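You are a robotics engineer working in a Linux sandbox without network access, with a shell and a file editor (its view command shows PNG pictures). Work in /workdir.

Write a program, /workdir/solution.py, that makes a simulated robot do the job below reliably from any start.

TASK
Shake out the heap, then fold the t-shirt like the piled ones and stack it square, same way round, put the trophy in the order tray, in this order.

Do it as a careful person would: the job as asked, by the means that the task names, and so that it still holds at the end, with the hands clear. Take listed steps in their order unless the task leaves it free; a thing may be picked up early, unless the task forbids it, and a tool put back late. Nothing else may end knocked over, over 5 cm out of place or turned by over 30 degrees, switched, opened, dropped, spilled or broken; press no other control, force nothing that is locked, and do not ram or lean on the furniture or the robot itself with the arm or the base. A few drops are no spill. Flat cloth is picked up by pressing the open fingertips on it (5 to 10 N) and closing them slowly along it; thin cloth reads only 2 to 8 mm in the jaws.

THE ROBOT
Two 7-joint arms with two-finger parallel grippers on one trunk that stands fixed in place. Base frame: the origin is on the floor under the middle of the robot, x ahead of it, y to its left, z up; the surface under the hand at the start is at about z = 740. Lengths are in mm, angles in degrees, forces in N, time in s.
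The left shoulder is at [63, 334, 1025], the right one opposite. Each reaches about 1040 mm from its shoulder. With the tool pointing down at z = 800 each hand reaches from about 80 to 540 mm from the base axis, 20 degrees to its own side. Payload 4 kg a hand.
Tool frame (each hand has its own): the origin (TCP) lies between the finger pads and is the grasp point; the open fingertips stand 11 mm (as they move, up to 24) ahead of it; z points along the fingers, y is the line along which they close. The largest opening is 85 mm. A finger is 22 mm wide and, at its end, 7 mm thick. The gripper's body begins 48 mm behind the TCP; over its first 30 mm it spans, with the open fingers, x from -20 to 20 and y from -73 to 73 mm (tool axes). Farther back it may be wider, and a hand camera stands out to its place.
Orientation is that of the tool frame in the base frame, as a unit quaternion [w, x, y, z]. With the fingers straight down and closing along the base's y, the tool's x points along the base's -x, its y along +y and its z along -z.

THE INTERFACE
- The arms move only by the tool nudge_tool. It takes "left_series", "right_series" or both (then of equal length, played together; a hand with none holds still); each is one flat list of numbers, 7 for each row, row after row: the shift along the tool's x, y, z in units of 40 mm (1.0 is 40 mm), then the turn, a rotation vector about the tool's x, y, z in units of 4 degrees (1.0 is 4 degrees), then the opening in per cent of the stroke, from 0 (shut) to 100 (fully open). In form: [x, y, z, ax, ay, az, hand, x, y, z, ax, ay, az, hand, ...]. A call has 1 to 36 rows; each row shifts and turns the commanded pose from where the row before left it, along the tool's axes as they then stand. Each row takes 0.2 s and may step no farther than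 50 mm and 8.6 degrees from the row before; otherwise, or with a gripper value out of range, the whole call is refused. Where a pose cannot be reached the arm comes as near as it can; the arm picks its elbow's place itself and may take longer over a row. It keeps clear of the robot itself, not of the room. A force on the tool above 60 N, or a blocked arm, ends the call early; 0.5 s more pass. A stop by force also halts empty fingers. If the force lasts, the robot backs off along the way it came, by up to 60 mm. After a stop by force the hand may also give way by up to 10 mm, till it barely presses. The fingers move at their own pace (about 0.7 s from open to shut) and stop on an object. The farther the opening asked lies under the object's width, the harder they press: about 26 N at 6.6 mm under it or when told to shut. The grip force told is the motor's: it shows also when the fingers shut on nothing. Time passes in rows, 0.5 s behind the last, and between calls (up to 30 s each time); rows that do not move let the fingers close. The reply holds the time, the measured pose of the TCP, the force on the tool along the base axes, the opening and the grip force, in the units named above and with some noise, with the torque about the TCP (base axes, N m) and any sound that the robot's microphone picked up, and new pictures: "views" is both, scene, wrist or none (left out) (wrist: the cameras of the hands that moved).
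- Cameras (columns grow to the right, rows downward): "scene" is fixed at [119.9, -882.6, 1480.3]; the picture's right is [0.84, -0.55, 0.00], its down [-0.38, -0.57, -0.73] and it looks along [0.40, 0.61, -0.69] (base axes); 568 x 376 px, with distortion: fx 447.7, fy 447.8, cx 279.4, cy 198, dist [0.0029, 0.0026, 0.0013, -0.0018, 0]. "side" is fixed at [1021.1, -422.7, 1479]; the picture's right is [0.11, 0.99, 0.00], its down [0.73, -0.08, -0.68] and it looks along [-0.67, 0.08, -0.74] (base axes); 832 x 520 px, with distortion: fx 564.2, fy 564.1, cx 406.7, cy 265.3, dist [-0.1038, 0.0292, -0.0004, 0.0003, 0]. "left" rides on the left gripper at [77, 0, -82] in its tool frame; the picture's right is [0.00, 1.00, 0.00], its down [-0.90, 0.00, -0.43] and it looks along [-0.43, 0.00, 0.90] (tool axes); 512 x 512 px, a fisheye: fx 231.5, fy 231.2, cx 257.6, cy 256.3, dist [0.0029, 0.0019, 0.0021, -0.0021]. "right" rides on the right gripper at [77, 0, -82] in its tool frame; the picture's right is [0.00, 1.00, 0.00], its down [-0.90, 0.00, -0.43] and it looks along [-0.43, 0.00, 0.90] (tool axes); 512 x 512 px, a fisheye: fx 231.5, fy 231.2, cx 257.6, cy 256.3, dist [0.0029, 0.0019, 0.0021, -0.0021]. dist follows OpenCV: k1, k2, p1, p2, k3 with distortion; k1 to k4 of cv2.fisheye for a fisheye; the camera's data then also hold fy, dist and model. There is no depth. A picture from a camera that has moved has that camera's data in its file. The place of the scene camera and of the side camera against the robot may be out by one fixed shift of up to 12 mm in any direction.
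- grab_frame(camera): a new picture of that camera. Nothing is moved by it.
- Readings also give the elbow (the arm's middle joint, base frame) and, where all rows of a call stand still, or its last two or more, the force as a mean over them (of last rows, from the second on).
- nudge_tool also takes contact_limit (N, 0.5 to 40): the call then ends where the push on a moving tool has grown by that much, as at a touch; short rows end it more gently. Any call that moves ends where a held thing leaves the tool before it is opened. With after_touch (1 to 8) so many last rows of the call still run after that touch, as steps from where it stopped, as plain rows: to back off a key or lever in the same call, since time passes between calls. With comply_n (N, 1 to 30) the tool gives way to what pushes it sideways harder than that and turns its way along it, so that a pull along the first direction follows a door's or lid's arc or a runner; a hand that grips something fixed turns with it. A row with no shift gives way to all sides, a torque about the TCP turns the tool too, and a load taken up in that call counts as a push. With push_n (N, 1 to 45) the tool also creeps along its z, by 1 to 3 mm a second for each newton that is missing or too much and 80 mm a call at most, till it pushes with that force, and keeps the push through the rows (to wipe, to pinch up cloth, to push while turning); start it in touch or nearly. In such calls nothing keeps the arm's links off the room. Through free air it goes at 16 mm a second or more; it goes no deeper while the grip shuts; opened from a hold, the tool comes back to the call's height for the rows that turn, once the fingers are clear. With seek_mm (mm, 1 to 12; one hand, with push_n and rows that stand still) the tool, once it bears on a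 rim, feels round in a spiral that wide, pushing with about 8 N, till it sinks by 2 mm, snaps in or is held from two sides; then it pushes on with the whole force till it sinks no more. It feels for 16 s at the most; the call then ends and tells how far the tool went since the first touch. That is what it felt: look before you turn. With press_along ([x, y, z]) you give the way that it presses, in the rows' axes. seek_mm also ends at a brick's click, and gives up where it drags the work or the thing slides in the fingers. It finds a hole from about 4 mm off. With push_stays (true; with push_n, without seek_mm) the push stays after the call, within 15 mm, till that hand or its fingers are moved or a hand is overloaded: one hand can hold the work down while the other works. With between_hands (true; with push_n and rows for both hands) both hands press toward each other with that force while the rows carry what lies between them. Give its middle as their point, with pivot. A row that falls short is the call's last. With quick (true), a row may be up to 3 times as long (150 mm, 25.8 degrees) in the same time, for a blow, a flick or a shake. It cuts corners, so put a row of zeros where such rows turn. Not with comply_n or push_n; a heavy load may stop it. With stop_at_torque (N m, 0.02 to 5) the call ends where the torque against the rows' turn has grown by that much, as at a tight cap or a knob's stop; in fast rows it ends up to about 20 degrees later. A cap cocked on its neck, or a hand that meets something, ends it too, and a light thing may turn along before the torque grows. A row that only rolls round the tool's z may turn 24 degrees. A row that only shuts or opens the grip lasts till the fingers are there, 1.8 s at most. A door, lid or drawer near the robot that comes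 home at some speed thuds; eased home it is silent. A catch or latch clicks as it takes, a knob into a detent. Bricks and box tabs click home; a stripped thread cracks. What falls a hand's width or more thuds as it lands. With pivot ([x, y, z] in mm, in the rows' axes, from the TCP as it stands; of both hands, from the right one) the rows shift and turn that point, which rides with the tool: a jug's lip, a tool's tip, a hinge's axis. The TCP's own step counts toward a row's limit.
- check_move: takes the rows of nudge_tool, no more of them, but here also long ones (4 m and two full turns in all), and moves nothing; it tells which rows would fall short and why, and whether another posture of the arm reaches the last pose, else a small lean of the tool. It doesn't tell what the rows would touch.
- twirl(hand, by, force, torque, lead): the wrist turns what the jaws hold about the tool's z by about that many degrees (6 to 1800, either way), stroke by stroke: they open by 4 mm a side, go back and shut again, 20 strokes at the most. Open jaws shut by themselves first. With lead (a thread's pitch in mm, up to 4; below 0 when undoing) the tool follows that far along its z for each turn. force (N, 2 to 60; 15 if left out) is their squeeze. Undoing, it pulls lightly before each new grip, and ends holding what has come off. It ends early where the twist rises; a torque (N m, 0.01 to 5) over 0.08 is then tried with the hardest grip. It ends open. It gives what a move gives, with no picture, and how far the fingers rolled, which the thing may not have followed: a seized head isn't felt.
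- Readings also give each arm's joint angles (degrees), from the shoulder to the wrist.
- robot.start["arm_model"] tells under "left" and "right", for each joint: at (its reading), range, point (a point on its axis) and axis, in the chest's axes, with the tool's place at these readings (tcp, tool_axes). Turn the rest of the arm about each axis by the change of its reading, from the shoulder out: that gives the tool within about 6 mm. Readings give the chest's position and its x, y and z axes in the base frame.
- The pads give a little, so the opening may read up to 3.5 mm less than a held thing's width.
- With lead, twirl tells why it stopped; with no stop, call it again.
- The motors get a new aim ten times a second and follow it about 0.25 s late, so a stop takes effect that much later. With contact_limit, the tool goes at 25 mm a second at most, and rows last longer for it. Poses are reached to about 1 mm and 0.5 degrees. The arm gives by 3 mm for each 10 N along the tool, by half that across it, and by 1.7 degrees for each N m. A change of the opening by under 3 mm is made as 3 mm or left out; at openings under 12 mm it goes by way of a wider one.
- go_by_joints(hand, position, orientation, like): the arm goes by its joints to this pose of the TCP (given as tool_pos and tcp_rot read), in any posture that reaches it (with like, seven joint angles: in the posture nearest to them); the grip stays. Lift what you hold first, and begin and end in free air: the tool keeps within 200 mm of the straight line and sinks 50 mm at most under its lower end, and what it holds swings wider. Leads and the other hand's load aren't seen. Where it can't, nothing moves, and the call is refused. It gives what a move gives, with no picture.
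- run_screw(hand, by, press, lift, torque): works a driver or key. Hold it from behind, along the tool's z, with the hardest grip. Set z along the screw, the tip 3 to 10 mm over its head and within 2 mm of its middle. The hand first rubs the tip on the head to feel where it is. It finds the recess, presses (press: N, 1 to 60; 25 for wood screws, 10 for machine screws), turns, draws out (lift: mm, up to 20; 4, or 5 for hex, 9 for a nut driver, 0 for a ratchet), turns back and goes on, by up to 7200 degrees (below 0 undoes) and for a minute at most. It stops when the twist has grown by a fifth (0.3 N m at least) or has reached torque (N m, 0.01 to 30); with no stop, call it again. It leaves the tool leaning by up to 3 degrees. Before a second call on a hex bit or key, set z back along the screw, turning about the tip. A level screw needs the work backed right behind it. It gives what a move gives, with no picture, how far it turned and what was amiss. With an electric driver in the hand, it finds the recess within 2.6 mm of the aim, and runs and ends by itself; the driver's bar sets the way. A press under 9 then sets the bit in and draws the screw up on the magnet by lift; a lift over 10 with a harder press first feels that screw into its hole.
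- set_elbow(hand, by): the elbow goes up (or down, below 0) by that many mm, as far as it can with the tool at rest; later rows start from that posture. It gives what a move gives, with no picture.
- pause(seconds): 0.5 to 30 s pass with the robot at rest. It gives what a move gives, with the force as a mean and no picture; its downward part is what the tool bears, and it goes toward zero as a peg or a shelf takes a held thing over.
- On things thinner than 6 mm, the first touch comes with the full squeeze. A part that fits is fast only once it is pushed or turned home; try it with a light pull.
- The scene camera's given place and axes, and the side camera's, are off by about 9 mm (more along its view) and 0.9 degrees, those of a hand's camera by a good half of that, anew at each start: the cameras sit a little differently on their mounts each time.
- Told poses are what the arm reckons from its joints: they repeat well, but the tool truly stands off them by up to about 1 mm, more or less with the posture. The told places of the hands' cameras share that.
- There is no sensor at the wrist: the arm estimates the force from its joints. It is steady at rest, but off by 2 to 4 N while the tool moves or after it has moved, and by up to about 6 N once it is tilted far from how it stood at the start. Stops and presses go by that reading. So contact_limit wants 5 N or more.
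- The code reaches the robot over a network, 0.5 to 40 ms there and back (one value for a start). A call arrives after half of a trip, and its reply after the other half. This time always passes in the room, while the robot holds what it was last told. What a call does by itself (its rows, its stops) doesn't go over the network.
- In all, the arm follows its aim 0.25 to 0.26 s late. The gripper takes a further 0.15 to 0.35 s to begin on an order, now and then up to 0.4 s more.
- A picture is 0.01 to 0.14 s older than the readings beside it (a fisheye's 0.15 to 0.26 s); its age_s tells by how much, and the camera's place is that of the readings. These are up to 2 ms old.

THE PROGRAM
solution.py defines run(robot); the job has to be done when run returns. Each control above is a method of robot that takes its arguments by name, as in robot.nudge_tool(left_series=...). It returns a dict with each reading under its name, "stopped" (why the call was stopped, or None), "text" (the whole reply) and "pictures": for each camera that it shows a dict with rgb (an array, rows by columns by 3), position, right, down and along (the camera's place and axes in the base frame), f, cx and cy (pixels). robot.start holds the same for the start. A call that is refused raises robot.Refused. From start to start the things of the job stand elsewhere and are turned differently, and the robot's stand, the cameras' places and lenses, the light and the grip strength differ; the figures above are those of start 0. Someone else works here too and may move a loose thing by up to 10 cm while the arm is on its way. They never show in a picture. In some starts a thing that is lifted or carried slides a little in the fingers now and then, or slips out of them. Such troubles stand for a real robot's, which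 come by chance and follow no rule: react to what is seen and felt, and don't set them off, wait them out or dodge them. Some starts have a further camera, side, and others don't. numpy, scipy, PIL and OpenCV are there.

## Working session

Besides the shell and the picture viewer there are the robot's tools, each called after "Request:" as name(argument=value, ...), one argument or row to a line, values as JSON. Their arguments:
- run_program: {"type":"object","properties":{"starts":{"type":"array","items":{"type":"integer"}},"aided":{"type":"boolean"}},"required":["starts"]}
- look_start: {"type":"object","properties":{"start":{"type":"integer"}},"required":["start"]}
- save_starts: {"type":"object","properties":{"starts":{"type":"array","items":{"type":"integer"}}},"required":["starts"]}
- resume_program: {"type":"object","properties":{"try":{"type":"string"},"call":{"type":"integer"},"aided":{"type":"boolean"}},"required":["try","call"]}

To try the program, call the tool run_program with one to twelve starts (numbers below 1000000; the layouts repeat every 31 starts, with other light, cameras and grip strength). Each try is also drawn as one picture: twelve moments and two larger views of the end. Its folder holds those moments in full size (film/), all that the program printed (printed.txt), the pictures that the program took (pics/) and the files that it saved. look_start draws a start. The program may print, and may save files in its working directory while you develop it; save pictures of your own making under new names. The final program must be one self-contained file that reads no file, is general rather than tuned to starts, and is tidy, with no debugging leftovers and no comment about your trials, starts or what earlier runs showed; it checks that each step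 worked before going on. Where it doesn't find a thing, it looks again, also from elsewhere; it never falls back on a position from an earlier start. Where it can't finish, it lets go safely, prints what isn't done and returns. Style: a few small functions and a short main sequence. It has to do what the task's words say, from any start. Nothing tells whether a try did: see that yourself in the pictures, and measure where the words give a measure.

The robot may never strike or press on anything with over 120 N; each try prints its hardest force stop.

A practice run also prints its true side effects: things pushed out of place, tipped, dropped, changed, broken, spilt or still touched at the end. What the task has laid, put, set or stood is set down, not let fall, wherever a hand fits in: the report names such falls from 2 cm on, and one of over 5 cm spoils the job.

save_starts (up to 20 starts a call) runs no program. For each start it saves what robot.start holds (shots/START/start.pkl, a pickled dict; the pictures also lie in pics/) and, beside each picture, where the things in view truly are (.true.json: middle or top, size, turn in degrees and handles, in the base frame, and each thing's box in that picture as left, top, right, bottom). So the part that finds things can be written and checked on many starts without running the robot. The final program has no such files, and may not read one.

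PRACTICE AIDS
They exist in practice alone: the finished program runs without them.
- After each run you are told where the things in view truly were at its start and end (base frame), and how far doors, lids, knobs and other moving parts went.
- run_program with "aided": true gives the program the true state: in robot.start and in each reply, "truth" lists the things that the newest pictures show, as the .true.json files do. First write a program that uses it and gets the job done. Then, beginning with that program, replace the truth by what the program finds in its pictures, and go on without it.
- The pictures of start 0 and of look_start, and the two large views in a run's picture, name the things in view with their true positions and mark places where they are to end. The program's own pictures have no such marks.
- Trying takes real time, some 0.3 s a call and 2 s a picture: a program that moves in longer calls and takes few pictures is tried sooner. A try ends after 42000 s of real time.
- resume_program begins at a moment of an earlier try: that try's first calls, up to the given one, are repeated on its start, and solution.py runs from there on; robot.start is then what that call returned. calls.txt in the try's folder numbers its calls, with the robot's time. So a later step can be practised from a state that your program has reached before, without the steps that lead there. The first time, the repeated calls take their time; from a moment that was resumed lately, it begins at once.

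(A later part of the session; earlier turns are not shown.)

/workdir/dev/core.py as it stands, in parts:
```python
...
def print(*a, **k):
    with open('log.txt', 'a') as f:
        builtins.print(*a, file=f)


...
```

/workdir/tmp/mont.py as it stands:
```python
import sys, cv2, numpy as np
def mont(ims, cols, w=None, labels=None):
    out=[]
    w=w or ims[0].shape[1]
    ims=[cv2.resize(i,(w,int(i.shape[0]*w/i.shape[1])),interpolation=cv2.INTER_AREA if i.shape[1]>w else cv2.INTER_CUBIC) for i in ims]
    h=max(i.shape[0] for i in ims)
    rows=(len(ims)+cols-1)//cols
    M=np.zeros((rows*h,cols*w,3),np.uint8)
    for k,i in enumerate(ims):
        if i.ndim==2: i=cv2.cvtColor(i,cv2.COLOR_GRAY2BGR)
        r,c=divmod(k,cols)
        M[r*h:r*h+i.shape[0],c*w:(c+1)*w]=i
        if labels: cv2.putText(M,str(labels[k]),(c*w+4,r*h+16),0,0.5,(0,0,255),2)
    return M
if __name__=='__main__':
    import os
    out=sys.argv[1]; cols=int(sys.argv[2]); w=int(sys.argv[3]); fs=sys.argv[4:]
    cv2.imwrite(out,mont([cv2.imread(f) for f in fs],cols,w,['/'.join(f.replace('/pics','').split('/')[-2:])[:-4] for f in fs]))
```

View /workdir/tmp/a.jpg

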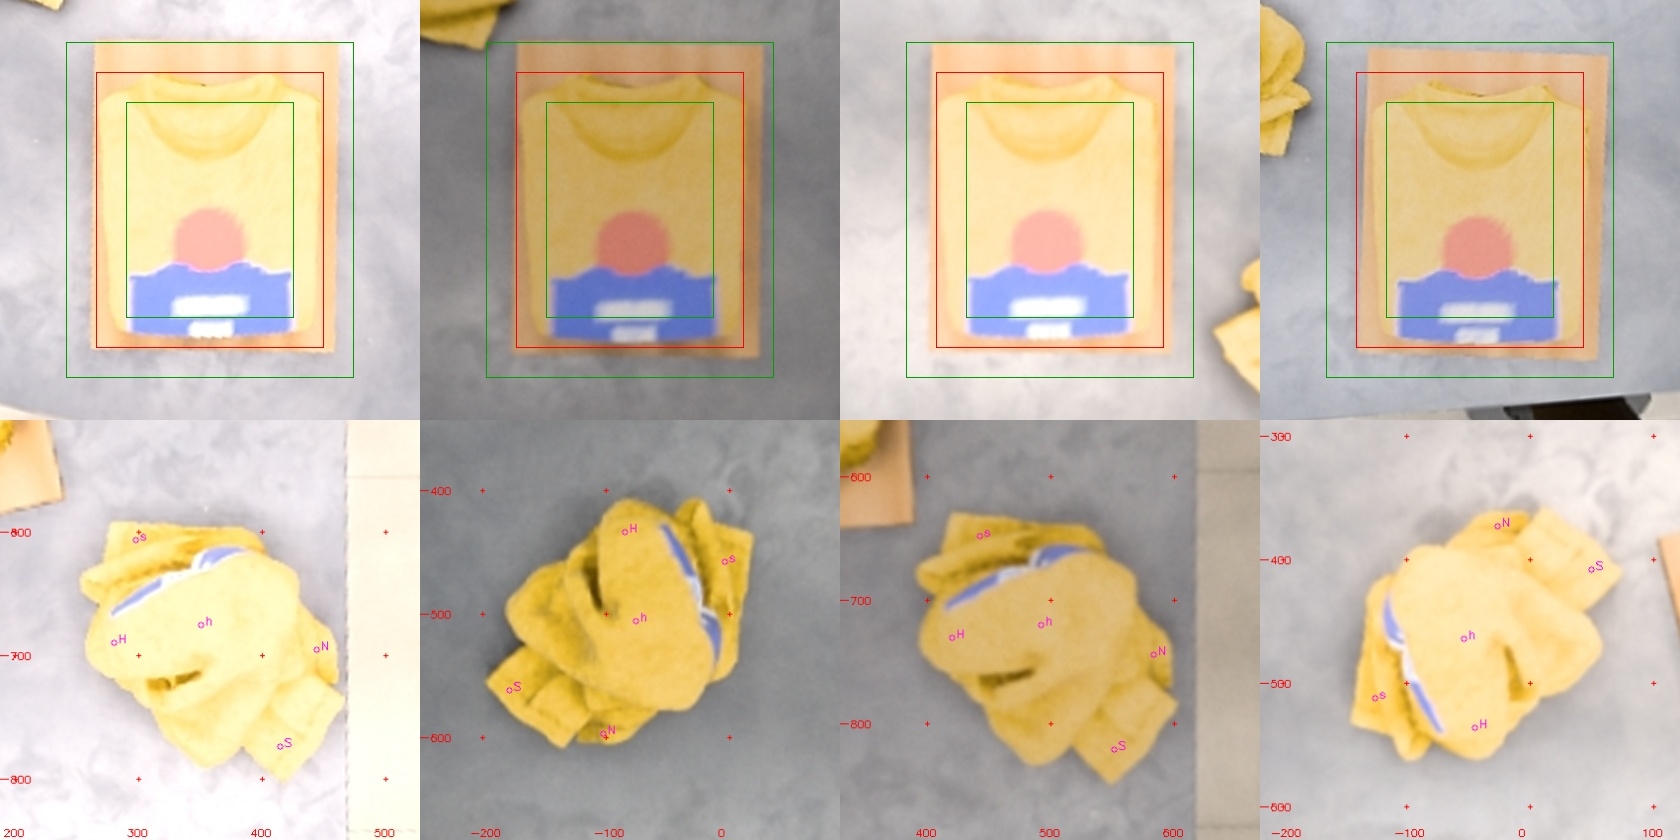

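```bash
mkdir -p /workdir/src; cd /workdir; cat > src/a_head.py <<'E'
"""Shake out the t-shirt, fold it, stack it on the pile, then put the trophy in the order tray.

Lengths are in mm and angles in degrees, in the base frame; heights count from the table.
"""
from collections import namedtuple

import cv2
import numpy as np
from scipy.spatial.transform import Rotation

TABLE = 740.0
PILE_HEIGHT, TROPHY_HEIGHT, TRAY_HEIGHT = 48.0, 90.0, 30.0

HANDS = ('left', 'right')
SIDE = {'left': 1.0, 'right': -1.0}
SHOULDER = {hand: np.array([60.0, 333.0 * SIDE[hand], 1025.0]) for hand in HANDS}
UPPER_ARM, FOREARM, WRIST_TO_TIP, TCP_TO_TIP, CAMERA_OUT = 421.0, 314.0, 333.0, 23.0, 77.0

MAP_FROM, MAP_TO, CELL = np.array([240.0, -760.0]), np.array([940.0, 660.0]), 2.0


class Trouble(Exception):
    """A step did not work."""


# ---------------------------------------------------------------- plane geometry

def unit(angle):
    return np.array([np.cos(np.radians(angle)), np.sin(np.radians(angle))])


def bearing(vector):
    return np.degrees(np.arctan2(vector[1], vector[0]))


def wrap(angle, period=360.0):
    return (angle + period / 2) % period - period / 2


def norm(vectors):
    return np.linalg.norm(vectors, axis=-1)


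class Box(namedtuple('Box', 'centre angle length width')):
    """A rectangle on the table; its length runs along the bearing 'angle'."""

    @classmethod
    def around(cls, points, angle):
        axes = np.array([unit(angle), unit(angle + 90)])
        low, high = (points @ axes.T).min(0), (points @ axes.T).max(0)
        return cls((low + high) / 2 @ axes, angle, *(high - low))

    def at(self, along, across=0.0):
        return self.centre + along * unit(self.angle) + across * unit(self.angle + 90)

    def local(self, points):
        return (points - self.centre) @ np.array([unit(self.angle), unit(self.angle + 90)]).T

    def corners(self, margin=0.0):
        return np.array([self.at(i * (self.length / 2 + margin), j * (self.width / 2 + margin))
                         for i, j in ((1, 1), (1, -1), (-1, -1), (-1, 1))])

E
cat > src/c_see.py <<'E'

# ---------------------------------------------------------------- seeing

def project(camera, points):
    """Pixels of a fisheye camera for points in space (far outside the picture where it sees none)."""
    x, y, z = ((points - camera['position']) @ camera[axis] for axis in ('right', 'down', 'along'))
    off_axis = np.hypot(x, y) + 1e-9
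    angle = np.arctan2(off_axis, z)
    bent = angle * np.polyval([*camera['dist'][3::-1], 1.0], angle ** 2)
    scale = np.where(angle < 1.08, bent, 9.0) / off_axis
    return camera['cx'] + camera['f'] * x * scale, camera['cy'] + camera['fy'] * y * scale


Blob = namedtuple('Blob', 'mask outline centre area')


def blobs(mask, least):
    """The patches of a map that cover at least that area, holes filled, the largest first."""
    mask = cv2.morphologyEx(mask.astype(np.uint8), cv2.MORPH_OPEN, np.ones((3, 3), np.uint8))
    found = []
    for contour in cv2.findContours(mask, cv2.RETR_EXTERNAL, cv2.CHAIN_APPROX_NONE)[0]:
        if cv2.contourArea(contour) * CELL ** 2 >= least:
            filled = cv2.drawContours(np.zeros_like(mask), [contour], -1, 1, -1) > 0
            found.append(Blob(filled, MAP_FROM + CELL * contour[:, 0, ::-1],
                              MAP_FROM + CELL * np.argwhere(filled).mean(0), filled.sum() * CELL ** 2))
    return sorted(found, key=lambda blob: -blob.area)


def first(candidates, name):
    for candidate in candidates:
        return candidate
    raise Trouble(f'the {name} was not found')


class Map:
    """A picture laid flat on a level plane and sorted by colour, with the table's grey as white."""

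    def __init__(self, camera, height):
        self.camera, self.height = camera, height
        self.xy = np.stack(np.meshgrid(*(np.arange(a, b, CELL) for a, b in zip(MAP_FROM, MAP_TO)), indexing='ij'), -1)
        columns, rows = project(camera, np.dstack([self.xy, np.full(self.xy.shape[:2], TABLE + height)]))
        rgb = cv2.remap(cv2.GaussianBlur(camera['rgb'].astype(np.float32), (0, 0), 0.8),
                        columns.astype(np.float32), rows.astype(np.float32), cv2.INTER_LINEAR) + 1.0
        lit = rgb.max(-1) > 45
        near = norm(self.xy - camera['position'][:2]) < 350
        rgb /= np.median(rgb[lit & near & (rgb.min(-1) > 0.8 * rgb.max(-1))], axis=0)
        red, yellow = np.moveaxis(-np.diff(rgb) / rgb.max(-1, keepdims=True), -1, 0) * lit
        warmth = red + yellow
        self.hue = red / np.maximum(warmth, 0.05)
        self.warm = warmth > 0.55 * np.median(np.append(warmth[near & (warmth > 0.22)], 0.4)).clip(0.25, 0.55)
        self.red = self.warm & (self.hue > 0.62)
        self.gold = (warmth > 0.6) & (self.hue > 0.25)
        self.blue = warmth < -0.2
        self.coloured = cv2.morphologyEx((self.warm | self.blue).astype(np.uint8), cv2.MORPH_CLOSE,
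                                         np.ones((5, 5), np.uint8)) > 0

    def hidden_by(self, box, height, margin):
        """The cells that a box of that height covers in this picture."""
        eye, corners = self.camera['position'], box.corners(margin)
        stretch = (eye[2] - TABLE - self.height) / (eye[2] - TABLE - height)
        cells = (np.vstack([corners, eye[:2] + (corners - eye[:2]) * stretch]) - MAP_FROM) / CELL
        hull = cv2.convexHull(cells[:, ::-1].round().astype(np.int32))
        return cv2.fillConvexPoly(np.zeros(self.hue.shape, np.uint8), hull, 1) > 0


def roundness(blob):
    return blob.area / (np.pi * norm(blob.outline - blob.centre).max() ** 2)


def square_up(outline, angle):
    """The box round an outline, turned from the rough angle to follow its straight edges."""
    step = np.roll(outline, -15, 0) - np.roll(outline, 15, 0)
    for spread in (20.0, 8.0, 5.0):
        off = wrap(bearing(step.T) - angle, 90.0)
        angle += off[np.abs(off) < spread].mean() if (np.abs(off) < spread).any() else 0.0
    return Box.around(outline, angle)


def find_print(view):
    """The red disc of the print on a folded shirt."""
    return first((b for b in blobs(view.red, 1300) if b.area < 4500 and roundness(b) > 0.55), 'pile')


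def find_pile(view):
    """The top shirt of the pile, as a box that points to its collar."""
    disc = find_print(view)
    stack = first((b for b in blobs(view.coloured, 20000) if b.mask[disc.mask].any()), 'pile').mask
    band = first(blobs(view.blue & stack & (norm(view.xy - disc.centre) < 130), 1500), 'print')
    shades = (255 * view.hue[stack & view.warm & ~view.red].clip(0, 1)).astype(np.uint8)
    wood_from = cv2.threshold(shades[None], 0, 255, cv2.THRESH_OTSU)[0] / 255
    shirt = cv2.morphologyEx((stack & ((view.warm & (view.hue < wood_from)) | band.mask | disc.mask)).astype(np.uint8),
                             cv2.MORPH_CLOSE, np.ones((5, 5), np.uint8))
    shirt = first((b for b in blobs(shirt, 20000) if b.mask[disc.mask].any()), 'pile')
    return square_up(shirt.outline, bearing(disc.centre - band.centre))


def find_tray(view):
    tray = first((b for b in blobs(view.blue, 12000) if b.area < 35000), 'tray')
    return Box.around(tray.outline, cv2.minAreaRect(tray.outline.astype(np.float32))[2])


def find_trophy(view):
    """The gold cup: a small patch of its own."""
    return first((cup for cup in blobs(view.gold, 500) for patch in blobs(view.coloured, 500)
                  if patch.area < 6000 and patch.mask[cup.mask].any()), 'trophy')
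E
cat > tmp/t1.py <<'E'
import sys,pickle; sys.path.insert(0,'/workdir/tmp')
exec(open('/workdir/src/a_head.py').read()+open('/workdir/src/c_see.py').read())
np.set_printoptions(precision=1,suppress=True)
import time
for s in (1,2,3,4,12,15,18,22,23,24,28,30):
    L=lambda n: pickle.load(open(f'/workdir/runs/015_start{s}/{n}.pkl','rb'))
    T={}
    for t in L('a')['truth']:
        if not (t['name'].startswith('folded') and t['centre'][2] < 765): T.setdefault(t['name'].split()[0], t)
    t=T['folded']; o=f'{s:2d} '
    o+=f"disc {Box(np.array(t['centre'][:2]),t['yaw']+90,0,0).local(find_print(Map(L('a')['pics']['left'],45)).centre)} "
    for y in (90,270,180):
        b=find_pile(Map(L(f'p{y}')['pics']['left'],44))
        o+=f"|{b.centre-t['centre'][:2]} {b.angle-t['yaw']-90:.1f} {b.length:.0f}x{b.width:.0f} "
    o+='\n     trophy '
    for n in ('a','t90','t270','t180'):
        try: c=find_trophy(Map(L(n)['pics']['right'],88)); o+=f"{c.centre-T['trophy']['centre'][:2]} {c.area:.0f} {roundness(c):.2f} "
        except Trouble: o+='NONE '
    for n in ('a','y'):
        b=find_tray(Map(L(n)['pics']['right'],28)); o+=f"| {b.centre-(T['order'].get('centre') or T['order']['top'])[:2]} {b.length:.0f}x{b.width:.0f}"
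    print(o)
E
time python3 tmp/t1.py
```

```text
 1 disc [-26.2  -0.5] |[-0.9 -5.8] 1.0 219x184 |[-0.3  7.5] 0.7 220x184 |[5.7 0.9] 0.6 217x184 
     trophy [2.3 3. ] 1612 0.49 [-5.1  4.7] 1276 0.96 [451.8 -45.4] 1748 0.34 [-5.2 -6.2] 1256 0.97 | [-8.  4.] 122x156| [-7. -5.] 116x154
 2 disc [-34.6  -1.8] |[-5.5  7.3] 1.1 213x178 |[ 4.8 -8.4] 1.1 213x178 |[-7.6 -4.9] 0.7 213x181 
     trophy [ 5.  -0.7] 1992 0.44 [-3.8  3.4] 1428 0.95 [ 3.5 -4. ] 1448 0.96 [-3.  -5.2] 1512 0.98 | [-4.6 -3.6] 122x162| [-3.9 -3.2] 121x161
 3 disc [-33.5   6.8] |[4.1 4.3] 0.0 217x184 |[-2.5 -4.5] -0.6 217x184 |[-4.3  4.1] -0.7 217x183 
     trophy [ 8.5 -0.7] 1692 0.51 [-1.6 -0.3] 1344 1.00 [ 1.2 -0.8] 1316 1.00 [-0.7 -1.4] 1340 0.98 | [-0.2 -1.7] 121x161| [-0.6 -1.6] 119x158
 4 disc [-35.9  -1.6] |[1.5 7. ] -0.7 217x184 |[ 0.3 -8.4] -0.7 216x183 |[-6.9  0.1] -0.6 218x183 
     trophy [ 3.6 -2.3] 1856 0.48 [-2.6  4.9] 1432 0.99 [ 4.1 -5.8] 1464 0.99 [-4.8 -4.1] 1504 0.96 | [-5.  -4.6] 163x122| [-4.8 -4.8] 162x121
12 disc [-30.9  -0.9] |[-2.6 -3. ] 0.6 224x188 |[4.4 2.2] 0.4 223x190 |[ 4.1 -3.8] 0.4 223x187 
     trophy [14.7 -6.1] 1484 0.46 [-0.4 -5.1] 1360 0.97 [2.8 4.3] 1312 0.97 [ 5. -2.] 1336 0.96 | [ 7.3 -4.1] 159x119| [ 5.9 -2.4] 157x118
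15 disc [-37.7   2.5] |[ 0.3 10.3] -0.0 212x180 |[  2.7 -11.4] 0.5 212x178 |[-9.5 -1.8] 0.1 212x180 
     trophy [2.6 1.9] 1444 0.71 [0.2 2.6] 1368 0.98 [ 1.9 -3. ] 1340 0.96 [-2.2 -1. ] 1364 0.95 | [-0.3 -1.7] 159x120| [-1.2 -1.2] 158x119
18 disc [-28.7   2.7] |[ 1.5 -0.5] -0.3 216x182 |[1.1 0.1] -0.5 216x182 |[2.  0.1] -0.7 215x184 
     trophy [ -1.5 -12.3] 1412 0.77 [-7.4 -0.1] 1424 0.98 [ 9.8 -3.2] 1444 0.97 [ -0.8 -10.4] 1596 0.97 | [ -1.1 -10.5] 163x123| [  1. -12.] 124x162Traceback (most recent call last):
  File "/workdir/tmp/t1.py", line 13, in <module>
    b=find_pile(Map(L(f'p{y}')['pics']['left'],44))
  File "<string>", line 150, in find_pile
  File "<string>", line 94, in first
Trouble: the print was not found

real	0m5.905s
user	0m5.675s
sys	0m0.487s
```

```bash
cd /workdir; cat > tmp/dbg.py <<'E'
import sys,pickle; sys.path.insert(0,'/workdir/tmp')
exec(open('/workdir/src/a_head.py').read()+open('/workdir/src/c_see.py').read())
from mont import mont
def paint(v):
    im=np.full(v.hue.shape+(3,),90,np.uint8)
    im[v.coloured]=(200,200,200)
    h=(v.hue.clip(0,1)*255).astype(np.uint8)
    im[v.warm]=cv2.applyColorMap(h,cv2.COLORMAP_JET)[v.warm]; im[v.blue]=(255,0,160); im[v.gold]=(255,255,255)
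    return im
if __name__=='__main__':
    ims=[]
    for a in sys.argv[1:]:
        n,c,z=a.split(':'); cam=pickle.load(open(f'/workdir/runs/{n}.pkl','rb'))['pics'][c]
        ims+=[cv2.resize(cam['rgb'][...,::-1],(350,350)),paint(Map(cam,float(z)))]
    rows=[np.hstack(ims[i:i+2]) for i in range(0,len(ims),2)]
    cv2.imwrite('/workdir/tmp/a.jpg',np.vstack(rows))
E
python3 tmp/dbg.py 015_start22/p90:left:44 015_start22/a:left:5 015_start12/a:left:5
```

```text
(no output)
```

View /workdir/tmp/a.jpg

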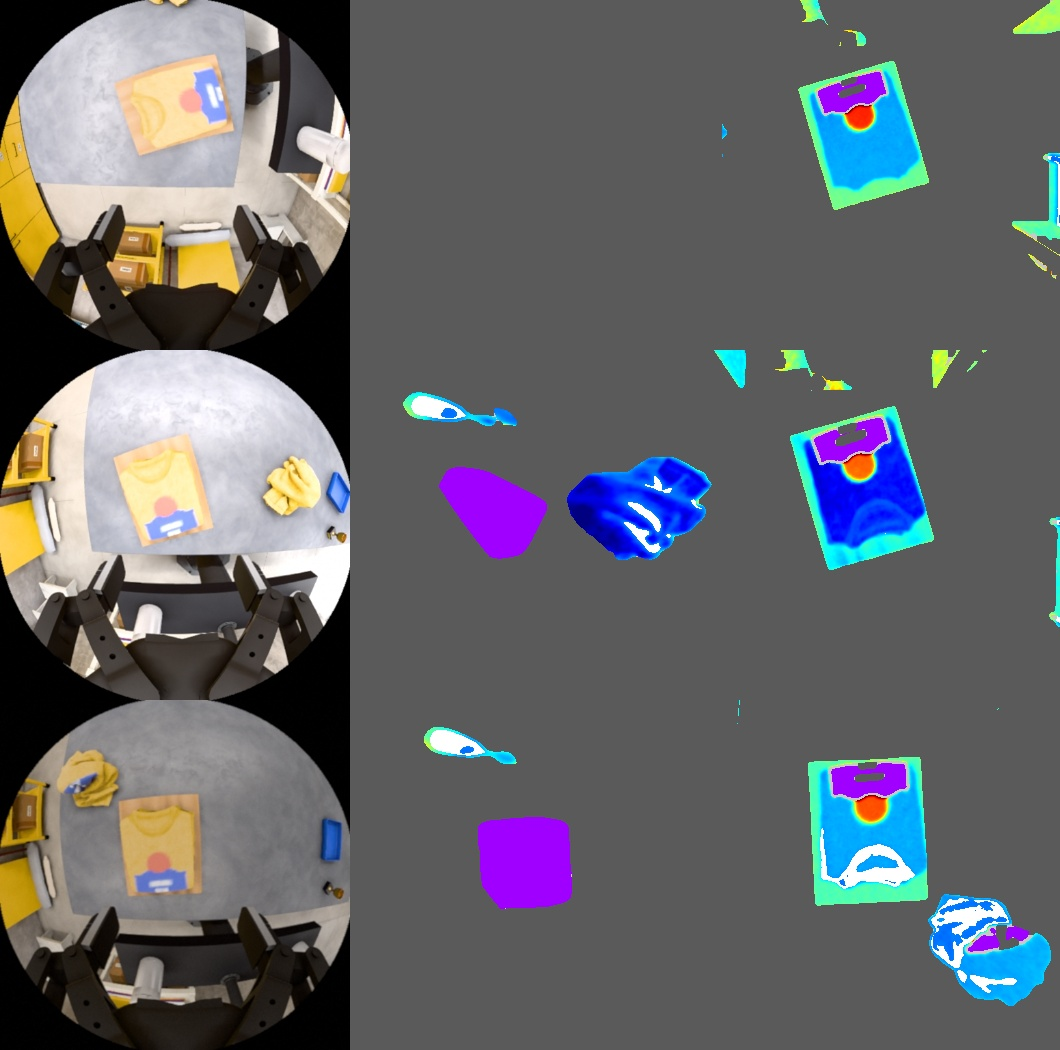

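```bash
cd /workdir; python3 - <<'E'
s=open('src/c_see.py').read()
a=s.index("def find_print"); b=s.index("    shades =")
s=s[:a]+'''def find_print(view):
    """The red disc and the blue band of the print on a folded shirt."""
    bands = blobs(view.blue, 2000)
    return first(((disc, band) for disc in blobs(view.red, 1300) for band in bands
                  if disc.area < 4500 and roundness(disc) > 0.55 and 30 < norm(disc.centre - band.centre) < 85), 'pile')


def find_pile(view):
    """The top shirt of the pile, as a box that points to its collar."""
    disc, band = find_print(view)
    stack = first((b for b in blobs(view.coloured, 20000) if b.mask[disc.mask].any()), 'pile').mask
'''+s[b:]
s=s.replace("""        lit = rgb.max(-1) > 45
        near = norm(self.xy - camera['position'][:2]) < 350
        rgb /= np.median(rgb[lit & near & (rgb.min(-1) > 0.8 * rgb.max(-1))], axis=0)
        red, yellow = np.moveaxis(-np.diff(rgb) / rgb.max(-1, keepdims=True), -1, 0) * lit
""","""        near = norm(self.xy - camera['position'][:2]) < 350
        rgb /= np.median(rgb[near & (rgb.min(-1) > np.maximum(50, 0.75 * rgb.max(-1)))], axis=0)
        red, yellow = np.moveaxis(-np.diff(rgb) / rgb.max(-1, keepdims=True), -1, 0) * (rgb.max(-1) > 0.33)
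""")
s=s.replace('''    return first((cup for cup in blobs(view.gold, 500) for patch in blobs(view.coloured, 500)
                  if patch.area < 6000 and patch.mask[cup.mask].any()), 'trophy')''','''    patches = [patch for patch in blobs(view.coloured, 500) if patch.area < 6000]
    cups = [cup for cup in blobs(view.gold, 500) if any(patch.mask[cup.mask].any() for patch in patches)]
    return first(sorted(cups, key=lambda cup: norm(cup.centre - view.camera['position'][:2])), 'trophy')''')
open('src/c_see.py','w').write(s)
s=open('tmp/t1.py').read().replace("45)).centre","45))[0].centre").replace("['left'],44","['left'],38")
open('tmp/t1.py','w').write(s)
E
python3 tmp/t1.py | tail -14;  python3 tmp/dbg.py 015_start22/p270:left:44 015_start22/p180:left:44
```

```text
15 disc [-37.7   2.5] |[ 0.5 10. ] 0.2 216x180 |[  2.7 -12.3] 0.4 216x180 |[-9.1 -2.1] 0.2 215x180 
     trophy [2.6 1.9] 1444 0.71 [0.2 2.6] 1368 0.98 [ 1.9 -3. ] 1340 0.96 [-2.2 -1. ] 1364 0.95 | [-0.3 -1.7] 159x120| [-1.2 -1.2] 158x119
18 disc [-28.6   2.6] |[ 1.4 -0.7] -0.3 218x185 |[0.8 0.1] -0.6 219x185 |[2.5 0.1] -0.4 219x186 
     trophy [ -1.6 -12.2] 1408 0.81 [-7.4 -0.1] 1424 0.98 [ 9.8 -3.2] 1444 0.97 [ -0.8 -10.4] 1596 0.97 | [ -1.1 -10.5] 163x123| [  1. -12.] 124x162
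22 disc [-31.3  -3.1] |[-4.2 -1.3] -0.6 221x186 |[ 5.9 -0.2] -0.2 221x185 |[ 0.9 -6.4] -0.3 220x185 
     trophy [ 1.4 -1.8] 1508 0.53 [-1.1  1.8] 1336 0.99 [ 1.7 -4.9] 1348 1.00 [-3.  -3.9] 1380 0.98 | [-3.8 -1.6] 160x120| [-4.6 -2.2] 158x119
23 disc [-26.9   2.9] |[ 2.7 -5.1] 0.9 223x187 |[-4.   4.8] 0.9 221x186 |[3.9 2.5] 0.8 221x186 
     trophy [-7.8 -3.2] 1140 0.89 [-3.9  0.2] 1476 0.99 [ 5.  -0.9] 1452 0.97 [ 0. -4.] 1632 0.98 | [-1.2 -3.8] 163x124| [-0.4 -4.4] 164x123
24 disc [-31.6  -4.7] |[-7.6 -0.8] -0.1 222x186 |[6.  0.6] 0.2 221x186 |[ 0.2 -7.3] 0.5 221x186 
     trophy [-5.8 -2.2] 1596 0.50 [-8.1  9. ] 1324 0.98 [ 6.1 -9.2] 1364 1.00 [-8.8 -6.9] 1356 0.97 | [-15.1  -4.3] 164x128| [-11.6  -9.6] 160x120
28 disc [-33.5   1.1] |[1.3 4.3] 0.6 221x185 |[ 0.1 -6.4] 0.4 219x184 |[-4.9  0.5] -0.9 219x184 
     trophy [ 3.4 -0.6] 1560 0.89 [-0.  -5.4] 1484 0.99 [1.4 4. ] 1484 0.95 [ 5.7 -2.4] 1644 0.99 | [ 3.9 -0.2] 124x163| [ 4.  -0.6] 122x162
30 disc [-29.5  -3.6] |[-6.6  1.5] -0.8 221x185 |[ 8.4 -2.2] -0.8 219x185 |[-1.5 -8.3] -1.0 219x185 
     trophy [11.3 -5.5] 1832 0.44 [-4.6  0.3] 1368 1.01 [ 5.6 -0.1] 1376 1.00 [ 0.5 -6. ] 1392 0.98 | [ 1.3 -4.5] 120x160| [ 0.2 -4.8] 118x158
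```

```bash
cd /workdir; ls; ls src dev tmp | head -100; cat mk.sh; echo ----; cat src/a_head.py; echo ----; cat src/c_see.py
```

```text
__pycache__
dev
mk.sh
pics
runs
shots
solution.py
src
start0
tmp
dev:
act.py
core.py
e1.py
e2.py
e3.py
e4.py
e5.py
e6.py
e7.py
e8.py
lib0.py

src:
a_head.py
c_see.py

tmp:
a.jpg
b.jpg
c.jpg
c.py
claim
col.py
dbg.py
fin.py
lay.py
mont.py
summ2.py
t1.py
v.py
#!/bin/bash
cat "$@" > /workdir/solution.py; python3 -m py_compile /workdir/solution.py; date
----
"""Shake out the t-shirt, fold it, stack it on the pile, then put the trophy in the order tray.

Lengths are in mm and angles in degrees, in the base frame; heights count from the table.
"""
from collections import namedtuple

import cv2
import numpy as np
from scipy.spatial.transform import Rotation

TABLE = 740.0
PILE_HEIGHT, TROPHY_HEIGHT, TRAY_HEIGHT = 48.0, 90.0, 30.0

HANDS = ('left', 'right')
SIDE = {'left': 1.0, 'right': -1.0}
SHOULDER = {hand: np.array([60.0, 333.0 * SIDE[hand], 1025.0]) for hand in HANDS}
UPPER_ARM, FOREARM, WRIST_TO_TIP, TCP_TO_TIP, CAMERA_OUT = 421.0, 314.0, 333.0, 23.0, 77.0

MAP_FROM, MAP_TO, CELL = np.array([240.0, -760.0]), np.array([940.0, 660.0]), 2.0


class Trouble(Exception):
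    """A step did not work."""


# ---------------------------------------------------------------- plane geometry

def unit(angle):
    return np.array([np.cos(np.radians(angle)), np.sin(np.radians(angle))])


def bearing(vector):
    return np.degrees(np.arctan2(vector[1], vector[0]))


def wrap(angle, period=360.0):
    return (angle + period / 2) % period - period / 2


def norm(vectors):
    return np.linalg.norm(vectors, axis=-1)


class Box(namedtuple('Box', 'centre angle length width')):
    """A rectangle on the table; its length runs along the bearing 'angle'."""

    @classmethod
    def around(cls, points, angle):
        axes = np.array([unit(angle), unit(angle + 90)])
        low, high = (points @ axes.T).min(0), (points @ axes.T).max(0)
        return cls((low + high) / 2 @ axes, angle, *(high - low))

    def at(self, along, across=0.0):
        return self.centre + along * unit(self.angle) + across * unit(self.angle + 90)

    def local(self, points):
        return (points - self.centre) @ np.array([unit(self.angle), unit(self.angle + 90)]).T

    def corners(self, margin=0.0):
        return np.array([self.at(i * (self.length / 2 + margin), j * (self.width / 2 + margin))
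                         for i, j in ((1, 1), (1, -1), (-1, -1), (-1, 1))])

----

# ---------------------------------------------------------------- seeing

def project(camera, points):
    """Pixels of a fisheye camera for points in space (far outside the picture where it sees none)."""
    x, y, z = ((points - camera['position']) @ camera[axis] for axis in ('right', 'down', 'along'))
    off_axis = np.hypot(x, y) + 1e-9
    angle = np.arctan2(off_axis, z)
    bent = angle * np.polyval([*camera['dist'][3::-1], 1.0], angle ** 2)
    scale = np.where(angle < 1.08, bent, 9.0) / off_axis
    return camera['cx'] + camera['f'] * x * scale, camera['cy'] + camera['fy'] * y * scale


Blob = namedtuple('Blob', 'mask outline centre area')


def blobs(mask, least):
    """The patches of a map that cover at least that area, holes filled, the largest first."""
    mask = cv2.morphologyEx(mask.astype(np.uint8), cv2.MORPH_OPEN, np.ones((3, 3), np.uint8))
    found = []
    for contour in cv2.findContours(mask, cv2.RETR_EXTERNAL, cv2.CHAIN_APPROX_NONE)[0]:
        if cv2.contourArea(contour) * CELL ** 2 >= least:
            filled = cv2.drawContours(np.zeros_like(mask), [contour], -1, 1, -1) > 0
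            found.append(Blob(filled, MAP_FROM + CELL * contour[:, 0, ::-1],
                              MAP_FROM + CELL * np.argwhere(filled).mean(0), filled.sum() * CELL ** 2))
    return sorted(found, key=lambda blob: -blob.area)


def first(candidates, name):
    for candidate in candidates:
        return candidate
    raise Trouble(f'the {name} was not found')


class Map:
    """A picture laid flat on a level plane and sorted by colour, with the table's grey as white."""

    def __init__(self, camera, height):
        self.camera, self.height = camera, height
        self.xy = np.stack(np.meshgrid(*(np.arange(a, b, CELL) for a, b in zip(MAP_FROM, MAP_TO)), indexing='ij'), -1)
        columns, rows = project(camera, np.dstack([self.xy, np.full(self.xy.shape[:2], TABLE + height)]))
        rgb = cv2.remap(cv2.GaussianBlur(camera['rgb'].astype(np.float32), (0, 0), 0.8),
                        columns.astype(np.float32), rows.astype(np.float32), cv2.INTER_LINEAR) + 1.0
        near = norm(self.xy - camera['position'][:2]) < 350
        rgb /= np.median(rgb[near & (rgb.min(-1) > np.maximum(50, 0.75 * rgb.max(-1)))], axis=0)
        red, yellow = np.moveaxis(-np.diff(rgb) / rgb.max(-1, keepdims=True), -1, 0) * (rgb.max(-1) > 0.33)
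        warmth = red + yellow
        self.hue = red / np.maximum(warmth, 0.05)
        self.warm = warmth > 0.55 * np.median(np.append(warmth[near & (warmth > 0.22)], 0.4)).clip(0.25, 0.55)
        self.red = self.warm & (self.hue > 0.62)
        self.gold = (warmth > 0.6) & (self.hue > 0.25)
        self.blue = warmth < -0.2
        self.coloured = cv2.morphologyEx((self.warm | self.blue).astype(np.uint8), cv2.MORPH_CLOSE,
                                         np.ones((5, 5), np.uint8)) > 0

    def hidden_by(self, box, height, margin):
        """The cells that a box of that height covers in this picture."""
        eye, corners = self.camera['position'], box.corners(margin)
        stretch = (eye[2] - TABLE - self.height) / (eye[2] - TABLE - height)
        cells = (np.vstack([corners, eye[:2] + (corners - eye[:2]) * stretch]) - MAP_FROM) / CELL
        hull = cv2.convexHull(cells[:, ::-1].round().astype(np.int32))
        return cv2.fillConvexPoly(np.zeros(self.hue.shape, np.uint8), hull, 1) > 0


def roundness(blob):
    return blob.area / (np.pi * norm(blob.outline - blob.centre).max() ** 2)


def square_up(outline, angle):
    """The box round an outline, turned from the rough angle to follow its straight edges."""
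    step = np.roll(outline, -15, 0) - np.roll(outline, 15, 0)
    for spread in (20.0, 8.0, 5.0):
        off = wrap(bearing(step.T) - angle, 90.0)
        angle += off[np.abs(off) < spread].mean() if (np.abs(off) < spread).any() else 0.0
    return Box.around(outline, angle)


def find_print(view):
    """The red disc and the blue band of the print on a folded shirt."""
    bands = blobs(view.blue, 2000)
    return first(((disc, band) for disc in blobs(view.red, 1300) for band in bands
                  if disc.area < 4500 and roundness(disc) > 0.55 and 30 < norm(disc.centre - band.centre) < 85), 'pile')


def find_pile(view):
    """The top shirt of the pile, as a box that points to its collar."""
    disc, band = find_print(view)
    stack = first((b for b in blobs(view.coloured, 20000) if b.mask[disc.mask].any()), 'pile').mask
    shades = (255 * view.hue[stack & view.warm & ~view.red].clip(0, 1)).astype(np.uint8)
    wood_from = cv2.threshold(shades[None], 0, 255, cv2.THRESH_OTSU)[0] / 255
    shirt = cv2.morphologyEx((stack & ((view.warm & (view.hue < wood_from)) | band.mask | disc.mask)).astype(np.uint8),
                             cv2.MORPH_CLOSE, np.ones((5, 5), np.uint8))
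    shirt = first((b for b in blobs(shirt, 20000) if b.mask[disc.mask].any()), 'pile')
    return square_up(shirt.outline, bearing(disc.centre - band.centre))


def find_tray(view):
    tray = first((b for b in blobs(view.blue, 12000) if b.area < 35000), 'tray')
    return Box.around(tray.outline, cv2.minAreaRect(tray.outline.astype(np.float32))[2])


def find_trophy(view):
    """The gold cup: a small patch of its own."""
    patches = [patch for patch in blobs(view.coloured, 500) if patch.area < 6000]
    cups = [cup for cup in blobs(view.gold, 500) if any(patch.mask[cup.mask].any() for patch in patches)]
    return first(sorted(cups, key=lambda cup: norm(cup.centre - view.camera['position'][:2])), 'trophy')
```

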